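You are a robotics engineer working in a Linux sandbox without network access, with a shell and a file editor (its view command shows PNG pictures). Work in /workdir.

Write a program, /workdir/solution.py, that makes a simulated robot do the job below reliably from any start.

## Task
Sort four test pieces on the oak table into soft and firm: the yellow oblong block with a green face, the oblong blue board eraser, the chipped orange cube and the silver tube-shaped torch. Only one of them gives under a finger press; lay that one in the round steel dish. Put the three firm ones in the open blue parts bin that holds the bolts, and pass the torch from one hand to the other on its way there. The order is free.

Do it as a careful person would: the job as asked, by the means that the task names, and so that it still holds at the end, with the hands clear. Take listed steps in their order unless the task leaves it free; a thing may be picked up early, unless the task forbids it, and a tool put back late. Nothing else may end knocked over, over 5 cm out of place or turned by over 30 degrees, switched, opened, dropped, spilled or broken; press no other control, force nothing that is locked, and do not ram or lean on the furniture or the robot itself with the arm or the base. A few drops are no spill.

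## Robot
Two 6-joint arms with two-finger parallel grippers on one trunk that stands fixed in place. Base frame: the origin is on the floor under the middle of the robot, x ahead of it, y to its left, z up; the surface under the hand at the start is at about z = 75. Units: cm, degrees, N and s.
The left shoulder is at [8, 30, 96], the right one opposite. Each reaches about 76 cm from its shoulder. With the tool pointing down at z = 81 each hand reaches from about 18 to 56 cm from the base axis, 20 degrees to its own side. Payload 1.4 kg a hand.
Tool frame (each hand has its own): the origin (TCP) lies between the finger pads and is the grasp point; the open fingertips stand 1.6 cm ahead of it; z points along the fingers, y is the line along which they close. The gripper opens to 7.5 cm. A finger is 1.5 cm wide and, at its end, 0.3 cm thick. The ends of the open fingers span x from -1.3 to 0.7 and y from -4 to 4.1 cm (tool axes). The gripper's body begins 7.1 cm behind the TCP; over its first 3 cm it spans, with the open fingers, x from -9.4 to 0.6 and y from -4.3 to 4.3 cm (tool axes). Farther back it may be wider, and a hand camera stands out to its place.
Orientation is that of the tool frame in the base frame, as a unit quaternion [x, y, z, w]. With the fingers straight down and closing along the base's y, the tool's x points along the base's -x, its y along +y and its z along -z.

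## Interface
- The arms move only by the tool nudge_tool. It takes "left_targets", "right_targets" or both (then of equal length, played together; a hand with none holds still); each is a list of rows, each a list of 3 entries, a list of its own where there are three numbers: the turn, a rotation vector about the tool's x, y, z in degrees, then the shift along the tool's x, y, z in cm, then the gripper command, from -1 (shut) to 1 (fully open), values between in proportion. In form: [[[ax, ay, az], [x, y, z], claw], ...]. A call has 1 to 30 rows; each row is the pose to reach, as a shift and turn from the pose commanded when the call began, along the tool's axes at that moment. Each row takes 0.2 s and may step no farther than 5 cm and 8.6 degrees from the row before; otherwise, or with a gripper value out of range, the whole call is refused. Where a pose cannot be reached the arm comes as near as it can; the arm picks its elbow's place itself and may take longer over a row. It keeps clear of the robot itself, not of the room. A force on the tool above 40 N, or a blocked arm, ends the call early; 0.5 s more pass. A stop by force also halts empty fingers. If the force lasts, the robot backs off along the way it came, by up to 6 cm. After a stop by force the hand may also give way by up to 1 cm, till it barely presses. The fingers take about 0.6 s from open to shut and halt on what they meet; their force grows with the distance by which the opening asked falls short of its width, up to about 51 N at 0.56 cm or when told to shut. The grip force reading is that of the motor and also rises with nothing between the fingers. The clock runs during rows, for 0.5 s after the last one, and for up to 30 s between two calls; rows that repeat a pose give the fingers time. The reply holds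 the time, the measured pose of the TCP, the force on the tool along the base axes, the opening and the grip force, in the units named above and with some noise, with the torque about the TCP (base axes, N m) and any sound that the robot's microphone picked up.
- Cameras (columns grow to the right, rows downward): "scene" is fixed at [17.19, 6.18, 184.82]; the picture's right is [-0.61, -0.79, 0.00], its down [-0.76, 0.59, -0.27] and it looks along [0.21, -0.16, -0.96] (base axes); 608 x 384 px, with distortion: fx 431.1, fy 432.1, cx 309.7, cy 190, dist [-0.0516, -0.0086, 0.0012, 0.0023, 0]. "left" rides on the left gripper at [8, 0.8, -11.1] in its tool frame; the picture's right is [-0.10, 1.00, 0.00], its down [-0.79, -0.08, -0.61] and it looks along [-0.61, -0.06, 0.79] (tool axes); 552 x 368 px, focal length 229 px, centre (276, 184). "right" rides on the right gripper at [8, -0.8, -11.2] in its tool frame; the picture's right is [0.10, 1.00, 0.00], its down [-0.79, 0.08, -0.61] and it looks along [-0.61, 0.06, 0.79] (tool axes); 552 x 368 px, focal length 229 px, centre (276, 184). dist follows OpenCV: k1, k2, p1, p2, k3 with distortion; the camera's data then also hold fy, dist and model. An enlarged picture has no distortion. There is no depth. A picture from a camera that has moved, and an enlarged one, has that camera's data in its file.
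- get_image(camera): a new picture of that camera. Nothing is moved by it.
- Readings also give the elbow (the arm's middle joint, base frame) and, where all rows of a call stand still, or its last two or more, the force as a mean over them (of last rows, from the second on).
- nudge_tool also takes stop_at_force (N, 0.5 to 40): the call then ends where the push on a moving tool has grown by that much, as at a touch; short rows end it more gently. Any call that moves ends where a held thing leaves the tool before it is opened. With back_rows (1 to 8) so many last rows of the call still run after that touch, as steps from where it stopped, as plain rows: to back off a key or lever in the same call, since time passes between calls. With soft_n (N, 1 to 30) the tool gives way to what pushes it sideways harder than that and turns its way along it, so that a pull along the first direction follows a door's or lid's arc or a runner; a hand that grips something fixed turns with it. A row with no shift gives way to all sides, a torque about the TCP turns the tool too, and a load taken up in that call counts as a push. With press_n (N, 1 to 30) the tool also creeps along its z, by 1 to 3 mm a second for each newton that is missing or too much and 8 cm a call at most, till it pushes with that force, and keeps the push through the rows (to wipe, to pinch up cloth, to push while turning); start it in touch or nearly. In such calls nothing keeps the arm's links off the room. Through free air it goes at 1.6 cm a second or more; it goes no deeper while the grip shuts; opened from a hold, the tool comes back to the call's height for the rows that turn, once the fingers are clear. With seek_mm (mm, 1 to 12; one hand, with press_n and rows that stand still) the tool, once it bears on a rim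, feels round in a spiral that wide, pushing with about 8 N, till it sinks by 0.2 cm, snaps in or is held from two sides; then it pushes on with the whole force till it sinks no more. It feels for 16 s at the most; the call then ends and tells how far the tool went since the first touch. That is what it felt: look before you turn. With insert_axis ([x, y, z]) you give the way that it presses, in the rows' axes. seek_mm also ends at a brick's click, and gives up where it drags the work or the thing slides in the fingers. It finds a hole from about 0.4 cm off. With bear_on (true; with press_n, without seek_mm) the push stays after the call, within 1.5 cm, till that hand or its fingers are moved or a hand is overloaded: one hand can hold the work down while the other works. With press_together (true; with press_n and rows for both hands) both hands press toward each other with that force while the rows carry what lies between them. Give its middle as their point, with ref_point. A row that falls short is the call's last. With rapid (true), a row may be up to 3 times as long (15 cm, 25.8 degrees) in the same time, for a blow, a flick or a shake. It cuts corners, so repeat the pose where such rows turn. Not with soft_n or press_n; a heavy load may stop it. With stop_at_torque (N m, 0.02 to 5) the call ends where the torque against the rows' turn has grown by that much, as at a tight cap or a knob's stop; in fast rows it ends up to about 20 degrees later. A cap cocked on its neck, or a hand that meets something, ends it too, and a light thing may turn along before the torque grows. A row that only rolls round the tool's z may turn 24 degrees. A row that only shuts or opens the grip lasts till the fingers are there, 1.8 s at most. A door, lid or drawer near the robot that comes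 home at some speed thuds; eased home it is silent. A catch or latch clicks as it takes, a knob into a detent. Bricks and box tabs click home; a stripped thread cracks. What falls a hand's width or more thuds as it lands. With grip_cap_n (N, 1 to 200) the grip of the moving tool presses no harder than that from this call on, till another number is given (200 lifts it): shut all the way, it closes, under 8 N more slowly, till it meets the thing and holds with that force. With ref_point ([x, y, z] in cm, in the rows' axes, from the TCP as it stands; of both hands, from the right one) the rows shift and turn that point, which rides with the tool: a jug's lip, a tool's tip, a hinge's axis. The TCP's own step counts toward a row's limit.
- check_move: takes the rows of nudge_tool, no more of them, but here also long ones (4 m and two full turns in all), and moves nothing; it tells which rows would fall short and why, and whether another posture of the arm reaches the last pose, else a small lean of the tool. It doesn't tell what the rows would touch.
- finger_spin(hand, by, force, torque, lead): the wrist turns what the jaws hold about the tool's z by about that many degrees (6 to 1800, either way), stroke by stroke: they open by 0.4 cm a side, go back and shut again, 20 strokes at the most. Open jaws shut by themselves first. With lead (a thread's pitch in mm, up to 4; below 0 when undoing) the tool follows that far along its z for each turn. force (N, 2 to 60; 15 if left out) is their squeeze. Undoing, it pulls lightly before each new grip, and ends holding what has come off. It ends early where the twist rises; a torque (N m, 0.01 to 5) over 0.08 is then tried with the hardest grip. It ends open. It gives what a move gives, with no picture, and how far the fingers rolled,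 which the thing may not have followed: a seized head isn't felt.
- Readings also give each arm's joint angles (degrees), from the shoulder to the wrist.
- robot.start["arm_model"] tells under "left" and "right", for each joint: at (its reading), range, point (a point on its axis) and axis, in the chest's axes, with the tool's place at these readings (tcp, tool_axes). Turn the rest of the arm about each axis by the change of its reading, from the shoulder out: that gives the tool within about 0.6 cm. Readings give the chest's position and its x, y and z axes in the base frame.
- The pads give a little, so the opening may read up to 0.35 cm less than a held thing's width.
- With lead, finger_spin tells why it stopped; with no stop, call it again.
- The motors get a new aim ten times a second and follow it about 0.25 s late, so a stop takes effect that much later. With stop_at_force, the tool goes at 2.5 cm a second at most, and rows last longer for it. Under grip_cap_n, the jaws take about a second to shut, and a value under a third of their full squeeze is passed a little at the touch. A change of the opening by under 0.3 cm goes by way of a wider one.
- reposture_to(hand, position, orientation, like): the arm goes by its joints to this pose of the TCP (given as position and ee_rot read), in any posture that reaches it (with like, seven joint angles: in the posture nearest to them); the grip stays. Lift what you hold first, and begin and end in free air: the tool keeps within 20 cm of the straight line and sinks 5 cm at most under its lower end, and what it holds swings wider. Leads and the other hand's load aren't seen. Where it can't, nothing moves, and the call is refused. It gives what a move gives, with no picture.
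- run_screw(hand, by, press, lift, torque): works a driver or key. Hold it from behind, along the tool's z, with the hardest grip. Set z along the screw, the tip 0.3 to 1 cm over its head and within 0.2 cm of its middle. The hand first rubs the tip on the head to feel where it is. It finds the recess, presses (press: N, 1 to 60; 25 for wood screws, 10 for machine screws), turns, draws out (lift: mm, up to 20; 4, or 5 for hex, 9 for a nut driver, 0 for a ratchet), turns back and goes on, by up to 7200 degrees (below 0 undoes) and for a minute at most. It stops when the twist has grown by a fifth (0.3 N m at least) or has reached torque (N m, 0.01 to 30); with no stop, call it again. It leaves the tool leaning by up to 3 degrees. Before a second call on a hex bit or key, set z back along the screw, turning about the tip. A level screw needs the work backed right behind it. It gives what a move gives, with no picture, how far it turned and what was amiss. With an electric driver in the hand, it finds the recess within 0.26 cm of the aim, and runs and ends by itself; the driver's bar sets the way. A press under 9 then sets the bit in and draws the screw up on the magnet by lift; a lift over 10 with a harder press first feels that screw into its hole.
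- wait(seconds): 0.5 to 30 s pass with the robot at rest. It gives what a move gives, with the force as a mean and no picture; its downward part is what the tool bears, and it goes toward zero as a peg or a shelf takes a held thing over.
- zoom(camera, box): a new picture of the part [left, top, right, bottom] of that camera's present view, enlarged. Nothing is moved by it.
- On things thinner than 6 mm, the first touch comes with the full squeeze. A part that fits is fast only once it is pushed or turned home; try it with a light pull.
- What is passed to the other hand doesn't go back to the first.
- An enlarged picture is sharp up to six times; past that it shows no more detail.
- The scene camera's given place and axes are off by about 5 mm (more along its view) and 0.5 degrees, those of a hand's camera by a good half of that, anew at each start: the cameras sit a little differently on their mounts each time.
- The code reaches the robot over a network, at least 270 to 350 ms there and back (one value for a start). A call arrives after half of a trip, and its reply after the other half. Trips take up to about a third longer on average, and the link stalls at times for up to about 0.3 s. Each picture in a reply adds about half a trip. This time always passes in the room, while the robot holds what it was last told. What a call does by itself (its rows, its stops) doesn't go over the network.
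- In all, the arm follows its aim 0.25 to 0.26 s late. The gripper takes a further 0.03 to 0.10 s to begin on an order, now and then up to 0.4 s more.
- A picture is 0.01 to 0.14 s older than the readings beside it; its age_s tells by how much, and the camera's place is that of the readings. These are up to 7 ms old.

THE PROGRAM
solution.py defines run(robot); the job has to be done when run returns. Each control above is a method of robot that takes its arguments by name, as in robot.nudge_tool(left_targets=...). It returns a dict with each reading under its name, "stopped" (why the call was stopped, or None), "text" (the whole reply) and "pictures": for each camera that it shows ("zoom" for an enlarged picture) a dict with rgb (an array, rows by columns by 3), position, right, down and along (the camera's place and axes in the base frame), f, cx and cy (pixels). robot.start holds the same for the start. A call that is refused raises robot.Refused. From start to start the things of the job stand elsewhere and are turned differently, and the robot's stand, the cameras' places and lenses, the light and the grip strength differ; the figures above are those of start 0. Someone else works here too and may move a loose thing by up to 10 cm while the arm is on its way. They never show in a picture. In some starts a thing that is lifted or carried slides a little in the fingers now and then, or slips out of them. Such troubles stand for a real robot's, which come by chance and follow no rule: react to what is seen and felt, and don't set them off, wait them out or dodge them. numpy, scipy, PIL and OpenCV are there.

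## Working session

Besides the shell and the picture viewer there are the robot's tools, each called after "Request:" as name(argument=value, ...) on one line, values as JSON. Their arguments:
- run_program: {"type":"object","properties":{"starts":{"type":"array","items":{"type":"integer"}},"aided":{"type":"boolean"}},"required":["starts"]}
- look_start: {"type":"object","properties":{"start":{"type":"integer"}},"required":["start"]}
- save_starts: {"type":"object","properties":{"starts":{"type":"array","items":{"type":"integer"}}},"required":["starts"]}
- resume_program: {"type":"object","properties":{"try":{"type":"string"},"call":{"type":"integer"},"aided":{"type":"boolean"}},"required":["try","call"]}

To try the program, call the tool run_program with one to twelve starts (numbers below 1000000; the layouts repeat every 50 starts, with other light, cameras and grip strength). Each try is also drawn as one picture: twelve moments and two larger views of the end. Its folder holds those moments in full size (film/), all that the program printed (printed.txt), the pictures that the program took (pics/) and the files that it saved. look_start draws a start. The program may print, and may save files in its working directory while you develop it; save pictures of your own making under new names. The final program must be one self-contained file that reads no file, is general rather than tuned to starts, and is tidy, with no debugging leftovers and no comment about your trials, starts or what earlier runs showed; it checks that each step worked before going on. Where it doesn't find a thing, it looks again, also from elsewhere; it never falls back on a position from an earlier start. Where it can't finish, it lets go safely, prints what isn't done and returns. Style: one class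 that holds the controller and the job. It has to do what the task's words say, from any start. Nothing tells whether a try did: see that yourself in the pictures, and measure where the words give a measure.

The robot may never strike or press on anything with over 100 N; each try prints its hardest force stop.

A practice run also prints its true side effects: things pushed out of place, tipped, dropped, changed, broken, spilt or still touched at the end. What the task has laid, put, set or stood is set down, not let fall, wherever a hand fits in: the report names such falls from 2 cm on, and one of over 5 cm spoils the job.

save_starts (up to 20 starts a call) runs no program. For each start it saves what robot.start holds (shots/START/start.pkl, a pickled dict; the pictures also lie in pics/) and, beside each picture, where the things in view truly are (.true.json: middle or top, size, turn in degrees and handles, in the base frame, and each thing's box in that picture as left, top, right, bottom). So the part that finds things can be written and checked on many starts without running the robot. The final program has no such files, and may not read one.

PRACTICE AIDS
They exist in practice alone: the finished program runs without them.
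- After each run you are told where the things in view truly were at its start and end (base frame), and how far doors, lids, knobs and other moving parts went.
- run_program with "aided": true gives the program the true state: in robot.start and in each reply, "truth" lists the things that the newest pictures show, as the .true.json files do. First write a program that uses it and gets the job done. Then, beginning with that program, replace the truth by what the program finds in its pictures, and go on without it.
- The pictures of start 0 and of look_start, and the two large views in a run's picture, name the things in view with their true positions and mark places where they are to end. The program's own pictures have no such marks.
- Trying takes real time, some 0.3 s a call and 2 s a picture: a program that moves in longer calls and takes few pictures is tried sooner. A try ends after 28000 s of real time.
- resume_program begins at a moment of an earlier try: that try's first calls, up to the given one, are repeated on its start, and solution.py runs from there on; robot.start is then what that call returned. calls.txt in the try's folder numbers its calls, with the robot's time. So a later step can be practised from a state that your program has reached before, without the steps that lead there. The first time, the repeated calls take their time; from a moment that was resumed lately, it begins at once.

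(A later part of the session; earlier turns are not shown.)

```bash
cd /workdir; ls; ls dev runs; wc -l dev/*.py; cat solution.py; cat dev/wrap.py
```

```text
dev
pics
runs
shots
solution.py
start0
view
dev:
__pycache__
base.py
cam.py
col.py
devsol.py
fake.py
mont.py
reg0.py
sorter.py
t_find.py
t_find2.py
t_plan.py
tips.py
truth.py
wire.py
wrap.py

runs:
002_start12
003_start0
003_start13
005_start0
   43 dev/base.py
   20 dev/cam.py
   27 dev/col.py
    5 dev/devsol.py
   28 dev/fake.py
   15 dev/mont.py
   68 dev/reg0.py
  978 dev/sorter.py
   15 dev/t_find.py
   28 dev/t_find2.py
   46 dev/t_plan.py
   21 dev/tips.py
   16 dev/truth.py
   34 dev/wire.py
   62 dev/wrap.py
 1406 total
import sys
sys.path.insert(0,'/workdir/dev')
def run(robot):
    import wrap
    wrap.main(robot)
import sys,pickle,time,traceback,importlib,functools
sys.path.insert(0,'/workdir/dev')
import numpy as np
def main(robot,patch=None):
    import sorter;importlib.reload(sorter)
    from sorter import Rotation,difference
    np.set_printoptions(precision=2,suppress=True,linewidth=200)
    F=open('log.txt','w');calls=[];marks=[];depth=[0];state={'t':0,'truth':{}}
    def out(*a):print(f"{len(calls):3d} {state['t']:6.1f} "+'  '*depth[0],*a,file=F,flush=True)
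    def say(*a):out('PRINT',*a);print(*a)
    sorter.print=say
    class Spy:
        start=robot.start;Refused=robot.Refused
        def __getattr__(s,n):
            def f(**k):
                o=getattr(robot,n)(**k);calls.append((n,k,o));state['t']=o.get('time_s',state['t'])
                for t in o.get('truth') or []:
                    if 'centre' in t:state['truth'][t['name'].split()[-1]]=t
                if o['stopped']:out('STOPPED',o['stopped'])
                extra=[(a,b) for a,b in o.items() if not(a.startswith(('left_','right_','chest')) or 'joints allow' in a or a in('stopped','text','time_s','truth','pictures','taken'))]
                if extra and n=='nudge_tool':out('EXTRA',extra)
                return o
            return f
    def tr(n):
        t=state['truth'].get(n);return (t['centre'],t.get('yaw'),t.get('tilt')) if t else ''
    C=sorter.Sorter
    def short(a):
        if isinstance(a,np.ndarray) and a.shape==(4,4):return str(a[:3,3])
        return getattr(a,'name',None) or (str(a) if isinstance(a,(int,float,str)) else '.')
    def wrapm(n):
        g=getattr(C,n)
        def f(S,*a,**k):
            big=n in('pick','lay','hand_over','sort_piece','survey','recover','search')
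            if big:out(n,*map(short,a));depth[0]+=1
            c0=len(calls)
            try:r=g(S,*a,**k)
            finally:depth[0]-=big
            if n=='sort_piece':pass
            elif n in('settle','glide','travel'):
                if not(n=='glide' and sys._getframe(1).f_code.co_name=='settle'):
                    out(n,a[0].name[0],a[1][:3,3],'miss',difference(S.true_pose(a[0]),a[1]).round(1),'lag',a[0].lag[:3].round(1),'n',len(calls)-c0,'Fz',S.readings[a[0].name+'_ft_force'][2],*(tr(a[0].piece.name) if a[0].piece else ''))
            elif n in('squeeze','open_to'):out(n,a[0].name[0],a[1],S.width(a[0]),S.readings[a[0].name+'_finger_force'],S.true_pose(a[0])[:3,3],*tr(state.get('name')))
            elif n=='hand_view':
                out('look',a[0].name[0],a[0].error,getattr(r,'support',None),[len(x) for x in a[0].tips.values()])
                marks.append(dict(call=len(calls),arm=a[0].name,pose=r.pose,tool=S.true_pose(a[0]),valid=np.packbits(r.valid),piece=a[0].piece,grip=a[0].grip,things=dict(S.things),caller=sys._getframe(1).f_code.co_name,name=state.get('name')))
            elif n=='survey':
                for t in S.things.values():out('  ',t.name,t.pose[:3,3],round(np.degrees(np.arctan2(t.pose[1,0],t.pose[0,0]))),t.size[1],round(S.likeness(t,S.scene),2),*tr(t.name))
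            elif n=='fit' and sys._getframe(2).f_code.co_name!='find':
                d=np.linalg.inv(a[0].pose)@r.pose
                out('fit',a[0].name,difference(d,np.eye(4)),[round(float(S.likeness(r,v)),2) for v in a[1]])
            elif n in('plan_carry','plan_relay'):out(n,a[0].name,round(r.cost,1),*((r.arm.name,r.grip[:3,3],r.grip[:3,2]) if np.isfinite(r.cost) else ''));state['name']=a[0].name
            return r
        setattr(C,n,f)
    for n in('pick','lay','hand_over','sort_piece','survey','settle','glide','travel','squeeze','open_to','hand_view','fit','plan_carry','plan_relay','recover','search'):
        if hasattr(C,n):wrapm(n)
    t0=time.time()
    try:
        if patch:patch(sorter,out)
        sorter.run(Spy())
    except Exception:out(traceback.format_exc());print('CRASH',traceback.format_exc()[-300:])
    out('real',round(time.time()-t0))
    pickle.dump((robot.start,calls,marks),open('log.pkl','wb'))
```

```bash
cd /workdir; sed -n 1,520p dev/sorter.py
```

```text
"""Sorts four test pieces into soft (steel dish) and firm (blue parts bin).

The scene camera maps the table and the things on it. A hand finds its true pose on that map
by matching the wood grain in its own picture. Every piece is squeezed between the fingers to
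tell soft from firm, and the torch changes hands on its way to the bin.

Poses are 4 x 4 matrices, or stacks of them. Units are cm, degrees and N.
"""
from types import SimpleNamespace as Record

import cv2
import numpy as np
from scipy.spatial.distance import cdist
from scipy.spatial.transform import Rotation

TABLE = 75.0
PIECES = ("sponge", "cube", "torch", "eraser")
SIZES = {"sponge": (9.6, 6.6, 3.2), "cube": (3.0, 3.0, 3.0), "torch": (16.7, 4.4, 4.4),
         "eraser": (11.2, 5.0, 3.0), "bin": (20.0, 14.0, 9.0), "dish": (14.8, 14.8, 4.2)}
CORNER_RADIUS = {"sponge": 0.9, "cube": 0.05, "eraser": 0.7, "dish": 7.4}
TORCH_PROFILE = np.array([(-8.35, 1.5), (2.4, 1.5), (4.1, 2.2), (8.35, 2.2)])  # along, radius
FLOORS = {"bin": 0.3, "dish": 1.0}
BOLT_HEIGHT = 1.5
CLUTTER_HEIGHT = 8.0
SLOTS = {"cube": (-7.6, -2.0), "torch": (0.0, 4.2), "eraser": (0.5, -1.0), "sponge": (0.5, -1.0)}

FULL_OPENING = 7.5
FINGERTIP = (0.4, 0.22, 1.6)  # tool x, offset from the pad, tool z
FINGER_OUTLINE = np.array([  # tool x, tool z, thickness
    (0.6, -6.3, 2.8), (0.6, -5.0, 2.8), (0.6, -2.5, 1.5), (0.6, 1.6, 0.3), (-0.7, 1.6, 0.3),
    (-5.3, -2.9, 1.6), (-7.2, -4.0, 2.2), (-9.4, -4.6, 2.4), (-9.4, -6.3, 2.6), (0.6, -4.6, 2.6)])
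SHELF = ((2.0, 0.0, 82.0), (14.0, 42.0, 3.5))  # the robot's own: middle, half size
LIGHT_PRESS, HARD_PRESS, FULL_PRESS = 4, 14, 200
SOFT_GIVE = 0.6

MAP_ORIGIN, MAP_SIZE, MAP_CELL = np.array([10.0, -65.0]), np.array([85.0, 130.0]), 0.125


def shift(x=0.0, y=0.0, z=0.0):
    offset = np.stack(np.broadcast_arrays(x, y, z), -1)
    pose = np.tile(np.eye(4), offset.shape[:-1] + (1, 1))
    pose[..., :3, 3] = offset
    return pose


def turn(axis, degrees):
    angle = np.radians(degrees)
    i, j = {"x": (1, 2), "y": (2, 0), "z": (0, 1)}[axis]
    pose = np.tile(np.eye(4), np.shape(angle) + (1, 1))
    pose[..., i, i] = pose[..., j, j] = np.cos(angle)
    pose[..., j, i], pose[..., i, j] = np.sin(angle), -np.sin(angle)
    return pose


def frame(axes, origin):
    pose = shift(*origin)
    pose[:3, :3] = axes
    return pose


def pointing_down(lean):
    """The tool pointing down, with its fingers swung forward by `lean`."""
    return turn("y", 180.0 - np.asarray(lean))


def transform(pose, points):
    return points @ np.swapaxes(pose[..., :3, :3], -1, -2) + pose[..., None, :3, 3]


def difference(pose, origin):
    """Shift and rotation vector, along the base axes, that lead from `origin` to `pose`."""
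    spin = Rotation.from_matrix(pose[..., :3, :3] @ np.swapaxes(origin[..., :3, :3], -1, -2))
    return np.concatenate([pose[..., :3, 3] - origin[..., :3, 3], spin.as_rotvec(degrees=True)], -1)


def displaced(pose, change):
    """The pose after a shift and a turn about its own origin; the reverse of `difference`."""
    result = shift(*np.moveaxis(pose[..., :3, 3] + change[..., :3], -1, 0))
    spin = Rotation.from_rotvec(change[..., 3:], degrees=True)
    result[..., :3, :3] = spin.as_matrix() @ pose[..., :3, :3]
    return result


def line(start, end, count=12):
    return displaced(start, np.linspace(0, 1, count)[:, None] * difference(end, start))


def combinations(*values):
    return [grid.ravel().astype(float) for grid in np.meshgrid(*values, indexing="ij")]


def box_distance(points, half):
    excess = np.abs(points) - half
    return np.linalg.norm(np.maximum(excess, 0), axis=-1) + np.minimum(excess.max(-1), 0)


def shortfall(value, wanted, least):
    """A cost that is 0 from `wanted` up, 1 at `least` and infinite below that."""
    return np.where(value < least, np.inf, (np.maximum(wanted - value, 0) / (wanted - least)) ** 2)


class Sorter:
    """The controller and the job. A step that does not work out raises RuntimeError."""

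    def __init__(self, robot):
        self.robot = robot
        self.readings = robot.start
        self.arms = [self.make_arm(name) for name in ("left", "right")]
        self.things = {}
        self.soft = {}
        self.placed = {}
        self.torch_taker = None
        self.scene = self.grain = self.bare = self.top = self.bolts = None
        self.clutter = np.full((1, 1), CLUTTER_HEIGHT)

    # ---------------------------------------------------------------- kinematics

    def make_arm(self, name):
        model = self.robot.start["arm_model"][name]
        chest = np.array(self.robot.start["chest position"])
        points, axes = np.array(model["point"]) + chest, np.array(model["axis"])
        tool = frame(model["tool_axes"], model["tcp"] + chest)
        wrist = points[6] + axes[6] * ((points[5] - points[6]) @ axes[6])
        arm = Record(
            name=name, side=np.sign(points[0, 1]), base=np.append(points[0, :2], points[1, 2]),
            shoulder=np.linalg.norm((points[1] - points[0])[:2]),
            links=np.linalg.norm(np.diff([points[1], points[3], points[4], wrist], axis=0), axis=1),
            wrist=(wrist - tool[:3, 3]) @ tool[:3, :3],
            aim=self.read_pose(name),  # the pose last commanded
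            lag=np.zeros(6),           # from the pose read to the pose commanded
            error=np.zeros(6),         # from the pose read to the true pose on the map
            tips={-1: [], 1: []}, opening=FULL_OPENING, piece=None, grip=None)
        joints = [0, 1, 3, 4, 5, 6]
        ranges, now = np.array(model["range"])[joints], np.array(model["at"])[joints]
        arm.limits = ranges - ranges.mean(1, keepdims=True)
        arm.limits[1:4] = (ranges + (self.joint_angles(arm, tool)[0] - now)[:, None])[1:4]
        arm.rest = (shift(*arm.base) @ turn("z", 65 * arm.side) @ shift(27, 0, 3)
                    @ pointing_down(12))
        return arm

    @staticmethod
    def joint_angles(arm, pose):
        """Angles for a pose, or for the nearest one in reach, and the reach left over."""
        upper, fore, last = arm.links
        wrist = pose[..., :3, :3] @ arm.wrist + pose[..., :3, 3] - arm.base
        swing = np.arctan2(wrist[..., 1], wrist[..., 0])
        axes = turn("z", -np.degrees(swing)) @ pose
        pitch = np.arctan2(axes[..., 0, 2], axes[..., 2, 2]) % (2 * np.pi)
        yaw = -np.arcsin(np.clip(axes[..., 1, 2], -1, 1))
        roll = np.arctan2(axes[..., 1, 0], axes[..., 1, 1])
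        out = np.hypot(wrist[..., 0], wrist[..., 1]) - arm.shoulder - last * np.sin(pitch)
        up = wrist[..., 2] - last * np.cos(pitch)
        span = np.hypot(out, up)
        elbow = np.arccos(np.clip((span**2 - upper**2 - fore**2) / (2 * upper * fore), -1, 0.98))
        lift = np.arctan2(out, up) - np.arctan2(fore * np.sin(elbow), upper + fore * np.cos(elbow))
        angles = np.stack([swing, lift, elbow, pitch - lift - elbow, yaw, roll], -1)
        return np.degrees(angles), upper + fore - span

    @staticmethod
    def tool_pose(arm, angles):
        swing, lift, elbow, pitch, yaw, roll = np.moveaxis(angles, -1, 0)
        pose = shift(*arm.base) @ turn("z", swing) @ shift(arm.shoulder)
        for angle, length in zip((lift, elbow, pitch), arm.links):
            pose = pose @ turn("y", angle) @ shift(z=length)
        return pose @ turn("x", yaw) @ turn("z", roll) @ shift(*-arm.wrist)

    def within_reach(self, arm, poses):
        angles = self.joint_angles(arm, poses)[0]
        return self.tool_pose(arm, np.clip(angles, arm.limits[:, 0] + 1, arm.limits[:, 1] - 1))

    def strain(self, arm, poses):
        """Cost of coming near a joint's stop or the end of the reach."""
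        angles, spare = self.joint_angles(arm, displaced(poses, -arm.error))
        room = np.minimum(angles - arm.limits[:, 0], arm.limits[:, 1] - angles).min(-1)
        return 3 * shortfall(room, 12, 4) + 3 * shortfall(spare, 2.2, 0.7)

    def read_pose(self, name):
        axes = Rotation.from_quat(self.readings[name + "_ee_rot"]).as_matrix()
        return frame(axes, self.readings[name + "_position"])

    def true_pose(self, arm):
        return displaced(self.read_pose(arm.name), arm.error)

    def aimed_pose(self, arm):
        return displaced(displaced(arm.aim, -arm.lag), arm.error)

    def width(self, arm):
        return self.readings[arm.name + "_gripper_width"]

    def other(self, arm):
        return self.arms[arm is self.arms[0]]

    # ---------------------------------------------------------------- shapes

    @staticmethod
    def parts(thing):
        """Corner points of the convex parts of a thing, about its middle."""
        half = np.array(thing.size) / 2
        angle = np.radians(np.arange(7.5, 360, 15))
        circle = np.stack([np.cos(angle), np.sin(angle)], 1)
        if thing.name == "torch":
            rings = [np.insert(radius * circle, 0, along, 1) for along, radius in TORCH_PROFILE]
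            return [np.vstack(rings[:2]), np.vstack(rings[1:])]
        if thing.name == "bin":
            wall = [(-1, -1), (-1, 0), (-0.5, 1), (1, 1), (1, -1)]
            lip = [(-0.5, 0.9), (-0.5, 1), (1, 1), (1, 0.9)]
            return [half * [(x, y, z) for x, z in outline for y in (-across, across)]
                    for outline, across in ((wall, 1), (lip, 1.07))]
        radius = CORNER_RADIUS[thing.name]
        outline = radius * circle + np.sign(circle) * (half[:2] - radius)
        levels = [half[2]] if thing.name == "dish" else [half[2], -half[2]]
        return [np.vstack([np.insert(outline, 2, level, 1) for level in levels])]

    @staticmethod
    def piece_balls(piece):
        """Balls (x, y, z, radius) that outline a piece."""
        if piece.name == "torch":
            along, angle = combinations(np.linspace(-8.35, 8.35, 13), np.radians(range(0, 360, 45)))
            radius = np.interp(along, *TORCH_PROFILE.T)
            return np.stack([along, radius * np.cos(angle), radius * np.sin(angle), 0 * along], 1)
        half = np.array(piece.size) / 2 - 0.3
        grid = combinations(*[np.linspace(-h, h, int(1.6 * h) + 2) for h in half[:2]],
                            [-half[2], half[2]])
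        return np.insert(np.stack(grid, 1), 3, 0.3, 1)

    @staticmethod
    def hand_balls(opening):
        """Balls (x, y, z, radius) that outline the fingers, the wrist and the camera."""
        x, z, thickness = np.vstack([
            np.linspace(a, b, int(np.linalg.norm(b - a) / 1.1) + 1, endpoint=False)
            for a, b in zip(FINGER_OUTLINE, FINGER_OUTLINE[1:])]).T
        fingers = [np.stack([x, side * (opening / 2 + face * thickness), z, 0 * x], 1)
                   for side in (-1, 1) for face in (0, 1)]
        body = combinations(np.linspace(-8.6, -0.2, 6), np.linspace(-3.5, 3.5, 4), -7.1, 1.3)
        stalk = combinations(np.arange(0, 8, 1.2), 0, -11.6, 1.0)
        rest = [(-4.4, 0, -11, 3.2), (-4.4, 0, -17, 5.0), (8.6, 0, -11.8, 2.0)]
        return np.vstack(fingers + [np.stack(body, 1), np.stack(stalk, 1), rest])

    @staticmethod
    def grip_width(piece):
        return 2 * TORCH_PROFILE[0, 1] if piece.name == "torch" else piece.size[1]

    @staticmethod
    def distance(thing, points):
        """Distance from points to a thing; the bin and the dish are hollow."""
        local = (points - thing.pose[:3, 3]) @ thing.pose[:3, :3]
        x, y, z = np.moveaxis(local, -1, 0)
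        half = np.array(thing.size) / 2
        if thing.name == "torch":
            gaps = np.abs(x) - half[0], np.hypot(y, z) - np.interp(x, *TORCH_PROFILE.T)
        elif thing.name == "bin":
            outside = np.maximum(np.abs(x) - half[0], np.abs(y) - half[1] - 0.5 * (z > 3))
            slope = 0.74 * (z - 0.9 * np.maximum(x + half[0], 0))
            front = np.hypot(np.maximum(np.abs(x + half[0] - 0.15) - 0.2, 0), np.maximum(z, 0))
            inside = np.minimum(half[0] - x, half[1] - np.abs(y)) - 0.35
            gaps = np.maximum(inside, outside), np.maximum(z - half[2], slope)
            return np.minimum(np.hypot(*np.maximum(gaps, 0)), np.maximum(front, outside))
        elif thing.name == "dish":
            radius = np.hypot(x, y)
            wall = np.interp(z, (-1, half[2]), (6.1, 6.9))
            gaps = np.maximum(wall - radius, radius - half[0]), z - half[2]
        else:
            return box_distance(local, half)
        return np.hypot(*np.maximum(gaps, 0))

    def clearance(self, poses, balls, ignore=None):
        """For each pose, the least gap between the balls and what is on or at the table."""
        points = transform(poses, balls[:, :3])
        gap = points[..., 2] - TABLE - self.on_map(self.clutter, points) + 0.8
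        gap = np.minimum(gap, box_distance(points - SHELF[0], SHELF[1]) - 1.5)
        for thing in self.things.values():
            if thing.name != ignore:
                gap = np.minimum(gap, self.distance(thing, points))
        return (gap - balls[:, 3]).min(-1)

    @staticmethod
    def on_map(layer, points):
        cells = np.clip((points[..., :2] - MAP_ORIGIN) / MAP_CELL, 0, np.array(layer.shape) - 1)
        return layer[cells[..., 0].astype(int), cells[..., 1].astype(int)]

    # ---------------------------------------------------------------- pictures

    @staticmethod
    def make_view(picture):
        """A picture with its camera and with a mask for each colour, balanced on the oak."""
        smooth = cv2.GaussianBlur(picture["rgb"].astype(np.float32), (0, 0), 0.8) + 8
        red, green, blue = np.moveaxis(np.log(smooth), -1, 0)
        u, v, light = red - green, blue - green, smooth[..., 1] / 185
        oak = (u > 0.03) & (u < 0.45) & (v > -0.75) & (v < -0.2) & (light > 0.55)
        if oak.mean() > 0.03:
            u, v = u - np.median(u[oak]) + 0.23, v - np.median(v[oak]) - 0.42
            light = light / np.median(light[oak])
        tint = v + 1.6 * u
        grey = (v > -0.27) & (v < 0.06) & (np.abs(tint) < 0.2)
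        colours = {
            "oak": (v < -0.3) & (u < 0.38) & (np.abs(tint + 0.04) < 0.15) & (light > 0.3),
            "sponge": (tint < -0.24) & (v < -0.18) & (v > -1.1),
            "cube": (u > 0.39) & (v < -0.5) & (np.abs(tint - 0.08) < 0.25),
            "eraser": (v > 0.04) & (v < 0.34) & (u < -0.08) & (u + v < 0.09),
            "bin": (v > 0.34) | (v > 0.04) & (u < 0.15) & (u + v >= 0.09),
            "torch": grey & (light > 0.42),
            "dish": grey,
            "dark": (light < 0.58) & (v > -0.42) & (v < 0.1) & (np.abs(tint) < 0.25)}
        axes = np.stack([picture[key] for key in ("right", "down", "along")], 1)
        lens = np.array([[picture["f"], 0, picture["cx"] - 0.5],
                         [0, picture["f"], picture["cy"] - 0.5], [0, 0, 1]])
        return Record(pose=frame(axes, picture["position"]), lens=lens, colours=colours,
                      shade=green + blue, valid=picture["rgb"].any(-1), rgb=picture["rgb"])

    @staticmethod
    def project(view, points):
        local = (points - view.pose[:3, 3]) @ view.pose[:3, :3]
        return local[..., :2] / np.maximum(local[..., 2:], 1.0) * view.lens[0, 0] + view.lens[:2, 2]

    @staticmethod
    def from_above(view, layer, height, cell=MAP_CELL):
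        """A layer of a picture laid on the map, as if all of it lay at the given height."""
        corner = np.append(MAP_ORIGIN, height) - view.pose[:3, 3]
        plane = np.stack([(0, cell, 0), (cell, 0, 0), corner], 1)
        rows, columns = np.indices(layer.shape)
        rays = np.stack([columns, rows, np.ones_like(rows)], -1) @ np.linalg.inv(view.lens).T
        sink = -(rays @ view.pose[2, :3]) / np.linalg.norm(rays, axis=-1)
        sharp = sink > np.sqrt(abs(corner[2]) / view.lens[0, 0] / 0.45)
        return cv2.warpPerspective(
            np.float32(layer * (view.valid & sharp)), view.lens @ view.pose[:3, :3].T @ plane,
            tuple(int(side / cell) for side in MAP_SIZE[::-1]),
            flags=cv2.INTER_LINEAR | cv2.WARP_INVERSE_MAP)

    def scene_view(self):
        """The scene camera's picture at twice its size, put together from four enlargements."""
        whole = self.robot.start["pictures"]["scene"]
        height, width = whole["rgb"].shape[:2]
        joined = dict(whole, f=2 * whole["f"], cx=2 * whole["cx"], cy=2 * whole["cy"],
                      rgb=np.zeros((2 * height, 2 * width, 3), np.uint8))
        for left, top in zip(*combinations((0, 0.47), (0, 0.47))):
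            box = np.array([left, top, left + 0.53, top + 0.53]) * [width, height, width, height]
            tile = self.robot.zoom(camera="scene", box=box.astype(int).tolist())["pictures"]["zoom"]
            scale = joined["f"] / tile["f"]
            x, y = (joined[key] - 0.5 - scale * (tile[key] - 0.5) for key in ("cx", "cy"))
            cv2.warpAffine(tile["rgb"], np.array([[scale, 0, x], [0, scale, y]]),
                           (2 * width, 2 * height), joined["rgb"], borderMode=cv2.BORDER_TRANSPARENT)
        return self.make_view(joined)

    def hand_view(self, arm, reply=None):
        """A picture from a hand's camera, which also tells where that hand truly is."""
        picture = (reply or self.robot.get_image(camera=arm.name))["pictures"][arm.name]
        view, tool = self.make_view(picture), self.read_pose(arm.name)
        view.pose = np.linalg.inv(tool) @ view.pose
        self.correct_mount(arm, view)
        balls = self.hand_balls(self.width(arm))[:, :3]
        near = balls[(balls[:, 2] > -9)]
        hand = [near[near[:, 2] < -5.5]] + [
            near[(side * near[:, 1] >= 0) & (near[:, 2] > -7)] for side in (-1, 1)]
        hidden = self.paint(view.valid.shape, [self.project(view, part) for part in hand])
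        view.valid &= cv2.dilate(hidden, np.ones((5, 5), np.uint8)) == 0
        self.register(arm, view, tool)
        return view

    def correct_mount(self, arm, view):
        """Moves the camera, given in the tool's frame, so that the fingertips line up."""
        normal, moment = 0.02 * np.eye(3), np.zeros(3)
        for side, sightings in arm.tips.items():
            tip = np.array([FINGERTIP[0], side * (self.width(arm) / 2 + FINGERTIP[1]), FINGERTIP[2]])
            if arm.piece is None and self.width(arm) > 4:
                wedge = np.array([(-1, 0), (1, 0), (13, 16), (-4, 16), (-4, 8)]) * (side, 1) + (14, 8)
                left, top = self.project(view, tip).astype(int) - (28, 22)
                area = np.float32(view.colours["dark"][top:top + 52, left:left + 57])
                match = cv2.matchTemplate(area, np.float32(self.paint((24, 29), [wedge])),
                                          cv2.TM_CCOEFF_NORMED)
                _, score, _, (x, y) = cv2.minMaxLoc(match)
                if score > 0.85:
                    ray = view.pose[:3, :3] @ np.linalg.solve(view.lens, (left + x + 14, top + y + 8, 1))
                    across = np.eye(3) - np.outer(ray, ray) / (ray @ ray)
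                    sightings.append(np.vstack([across, across @ (tip - view.pose[:3, 3])]))
            if sightings:
                mean = np.mean(sightings, 0)
                normal, moment = normal + mean[:3], moment + mean[3]
        view.pose[:3, 3] += np.linalg.solve(normal, moment)

    def wood_grain(self, view):
        """The fine pattern of the table top on the map, and where it can be seen."""
        oak = np.uint8(self.from_above(view, view.colours["oak"], TABLE) > 0.5)
        oak = np.float32(cv2.erode(cv2.medianBlur(oak, 5), np.ones((7, 7), np.uint8)))
        shade = self.from_above(view, view.shade, TABLE) * oak
        fine, coarse = (cv2.GaussianBlur(shade, (0, 0), sigma)
                        / (cv2.GaussianBlur(oak, (0, 0), sigma) + 1e-6) for sigma in (0.8, 4))
        return np.clip(fine - coarse, -0.12, 0.12) * oak, oak

    def match_grain(self, view, search, half=20):
        """Table points as a view has them, and the same points on the map."""
        grain, oak = self.wood_grain(view)
        shared = cv2.blur(oak * self.bare, (2 * half + 1,) * 2)
        wide, pairs = half + search, []
        for i, j in np.argwhere(shared[wide:-wide:half, wide:-wide:half] > 0.55) * half + wide:
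            match = cv2.matchTemplate(
                self.grain[i - wide:i + wide + 1, j - wide:j + wide + 1],
                grain[i - half:i + half + 1, j - half:j + half + 1], cv2.TM_CCOEFF_NORMED)
            _, score, _, (b, a) = cv2.minMaxLoc(match)
            if score > 0.4 and 0 < min(a, b) and max(a, b) < 2 * search:
                before, after = match[[a - 1, a], [b, b - 1]], match[[a + 1, a], [b, b + 1]]
                peak = (a, b) + 0.5 * (after - before) / (2 * score - before - after + 1e-6)
                pairs.append([(i, j), peak + (i - search, j - search)])
        return np.moveaxis(np.reshape(pairs, (-1, 2, 2)) * MAP_CELL + MAP_ORIGIN, 1, 0)

    def register(self, arm, view, tool):
        """Puts a hand's view on the map; the hand's error is updated where the grain matches."""
        mount, pose = view.pose, displaced(tool, arm.error)
        random = np.random.default_rng(0)
        for search, tolerance in ((40, 0.6), (20, 0.3), (8, 0.2), (4, 0.15)):
            view.pose = pose @ mount
            seen, mapped = self.match_grain(view, search)
            if len(seen) < 6:
                break
            rays = (np.insert(seen, 2, TABLE, 1) - view.pose[:3, 3]) @ view.pose[:3, :3]
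            nudged = displaced(pose, 0.01 * np.eye(6)) @ mount
            rays, origins = rays @ np.swapaxes(nudged[:, :3, :3], 1, 2), nudged[:, None, :3, 3]
            hits = origins + rays * (TABLE - origins[..., 2:]) / rays[..., 2:]
            slopes = np.moveaxis(hits[..., :2] - seen, 0, -1) / 0.01
            prior = np.diag((0.5 * tolerance / np.array([0.7, 0.7, 0.5, 2.5, 2.5, 2.5])) ** 2)
            agree = random.random((150, len(seen))).argsort(1) < 3
            for _ in range(4):
                normal = np.tensordot(agree, np.swapaxes(slopes, 1, 2) @ slopes, 1) + prior
                moment = agree @ np.einsum("nki,nk->ni", slopes, mapped - seen)
                changes = np.linalg.solve(normal, moment[..., None])[..., 0]
                misses = np.einsum("nki,ti->tnk", slopes, changes) - (mapped - seen)
                agree = np.linalg.norm(misses, axis=-1) < tolerance
            support = agree.sum(1)
            pose = displaced(pose, changes[support.argmax()])
        else:
            view.support = (support.max(), len(seen))
            if support.max() >= max(12, 0.5 * len(seen)):
                arm.error = difference(pose, tool)
        view.pose = displaced(tool, arm.error) @ mount

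    # ---------------------------------------------------------------- finding things

    @staticmethod
    def paint(shape, outlines):
        mask = np.zeros(shape, np.uint8)
        for outline in outlines:
            cv2.fillConvexPoly(mask, cv2.convexHull(np.int32(np.round(outline * 16))), 1, shift=4)
        return mask

    def fit(self, thing, views, moves, stiffness=0.0):
        """The pose, reached by the given small moves, in which a thing best covers its colour."""
        parts, windows = self.parts(thing), []
        for view in views:
            pixels = self.project(view, transform(thing.pose, np.vstack(parts)))
            margin = 3 * view.lens[0, 0] / np.linalg.norm((thing.pose - view.pose)[:3, 3])
            low, high = np.clip([pixels.min(0) - margin, pixels.max(0) + margin],
                                0, view.valid.shape[::-1]).astype(int)
            crop = np.s_[low[1]:high[1], low[0]:high[0]]
            against = 0.4 if thing.name == "torch" else 1.0  # bare metal mirrors other colours
            votes = np.where(view.colours[thing.name][crop], 1, -against) * view.valid[crop]
            if (votes > 0).sum() > 50:
                windows.append((view, low, np.float32(votes / (votes > 0).sum())))

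        def score(change):
            placed = [transform(displaced(thing.pose, change), part) for part in parts]
            cover = sum(np.vdot(votes, self.paint(votes.shape, [self.project(view, part) - low
                                                                for part in placed]))
                        for view, low, votes in windows)
            return cover - stiffness * np.linalg.norm(change / (1, 1, 1, 8, 8, 8))

        steps = np.stack(combinations(*[(-1, 0, 1)] * len(moves)), 1)
        steps = steps[np.isin(np.abs(steps).sum(1), (1, 2))] @ moves
        change = np.zeros(6)
        best = score(change)
        for scale in (0.8, 0.4, 0.2, 0.1, 0.05):
            for _ in range(8):
                scores = [score(change + scale * step) for step in steps]
                if max(scores) <= best:
                    break
                best, change = max(scores), change + scale * steps[np.argmax(scores)]
        return Record(name=thing.name, size=thing.size, pose=displaced(thing.pose, change))

    def fit_lying(self, thing, views, stiffness=0.0):
        return self.fit(thing, views, np.diag([1, 1, 0, 0, 0, 10])[[0, 1, 5]], stiffness)

    def likeness(self, thing, view):
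        """The share of a thing's outline that has its colour, less that share just around it."""
        outlines = [self.project(view, transform(thing.pose, part)) for part in self.parts(thing)]
        inside = self.paint(view.valid.shape, outlines)
        rim = 2 * int(0.7 * view.lens[0, 0] / np.linalg.norm((thing.pose - view.pose)[:3, 3])) + 1
        around = cv2.dilate(inside, np.ones((rim, rim), np.uint8)) - inside
        inside, around = (view.colours[thing.name][(area > 0) & view.valid] for area in (inside, around))
        return inside.mean() - around.mean() if min(inside.size, around.size) > 50 else 0.0

    def find(self, name, view):
        """The best match for a thing in a view, or None."""
        length, width, height = SIZES[name]
        sizes = [SIZES[name]] + [(length, height, width)] * (name in ("sponge", "eraser"))
        period = {"dish": 10, "cube": 90, "sponge": 180, "eraser": 180}.get(name, 360)
        yaws = range(-80, 91, 10) if name == "bin" else range(0, period, 10)
        cell, found = 0.25, []
        reach = int((np.hypot(length, width) / 2 + 1.5) / cell)
        for size in sizes:
            parts = self.parts(Record(name=name, size=size))
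            layer = self.from_above(view, view.colours[name], TABLE + 0.7 * size[2], cell)
            seeds = []
            for yaw in yaws:
                outlines = [transform(turn("z", yaw), part)[:, :2] / cell + reach for part in parts]
                inside = self.paint((2 * reach + 1,) * 2, outlines)
                around = cv2.dilate(inside, np.ones((11, 11), np.uint8)) - inside
                match = cv2.filter2D(layer, -1, inside / inside.sum() - around / around.sum(),
                                     borderType=cv2.BORDER_CONSTANT)
                _, score, _, place = cv2.minMaxLoc(match)
                seeds.append((score, yaw, *(MAP_ORIGIN + cell * np.array(place[::-1]))))
            for score, yaw, x, y in sorted(seeds)[-2:]:
                for flip in (0, 180) if name == "torch" else (0,):
                    if score > 0.25:
                        pose = shift(x, y, TABLE + size[2] / 2) @ turn("z", yaw + flip)
                        found.append(self.fit_lying(Record(name=name, size=size, pose=pose), [view]))
        scores = [self.likeness(thing, view) - 0.2 * (thing.size != SIZES[name]) for thing in found]
        return found[np.argmax(scores)] if max(scores, default=0) > 0.55 else None

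    def map_table(self):
        """Takes the table's grain from the scene, and a height for whatever else covers it."""
        self.grain, self.bare = self.wood_grain(self.scene)
        known = self.paint(self.scene.valid.shape, [
```

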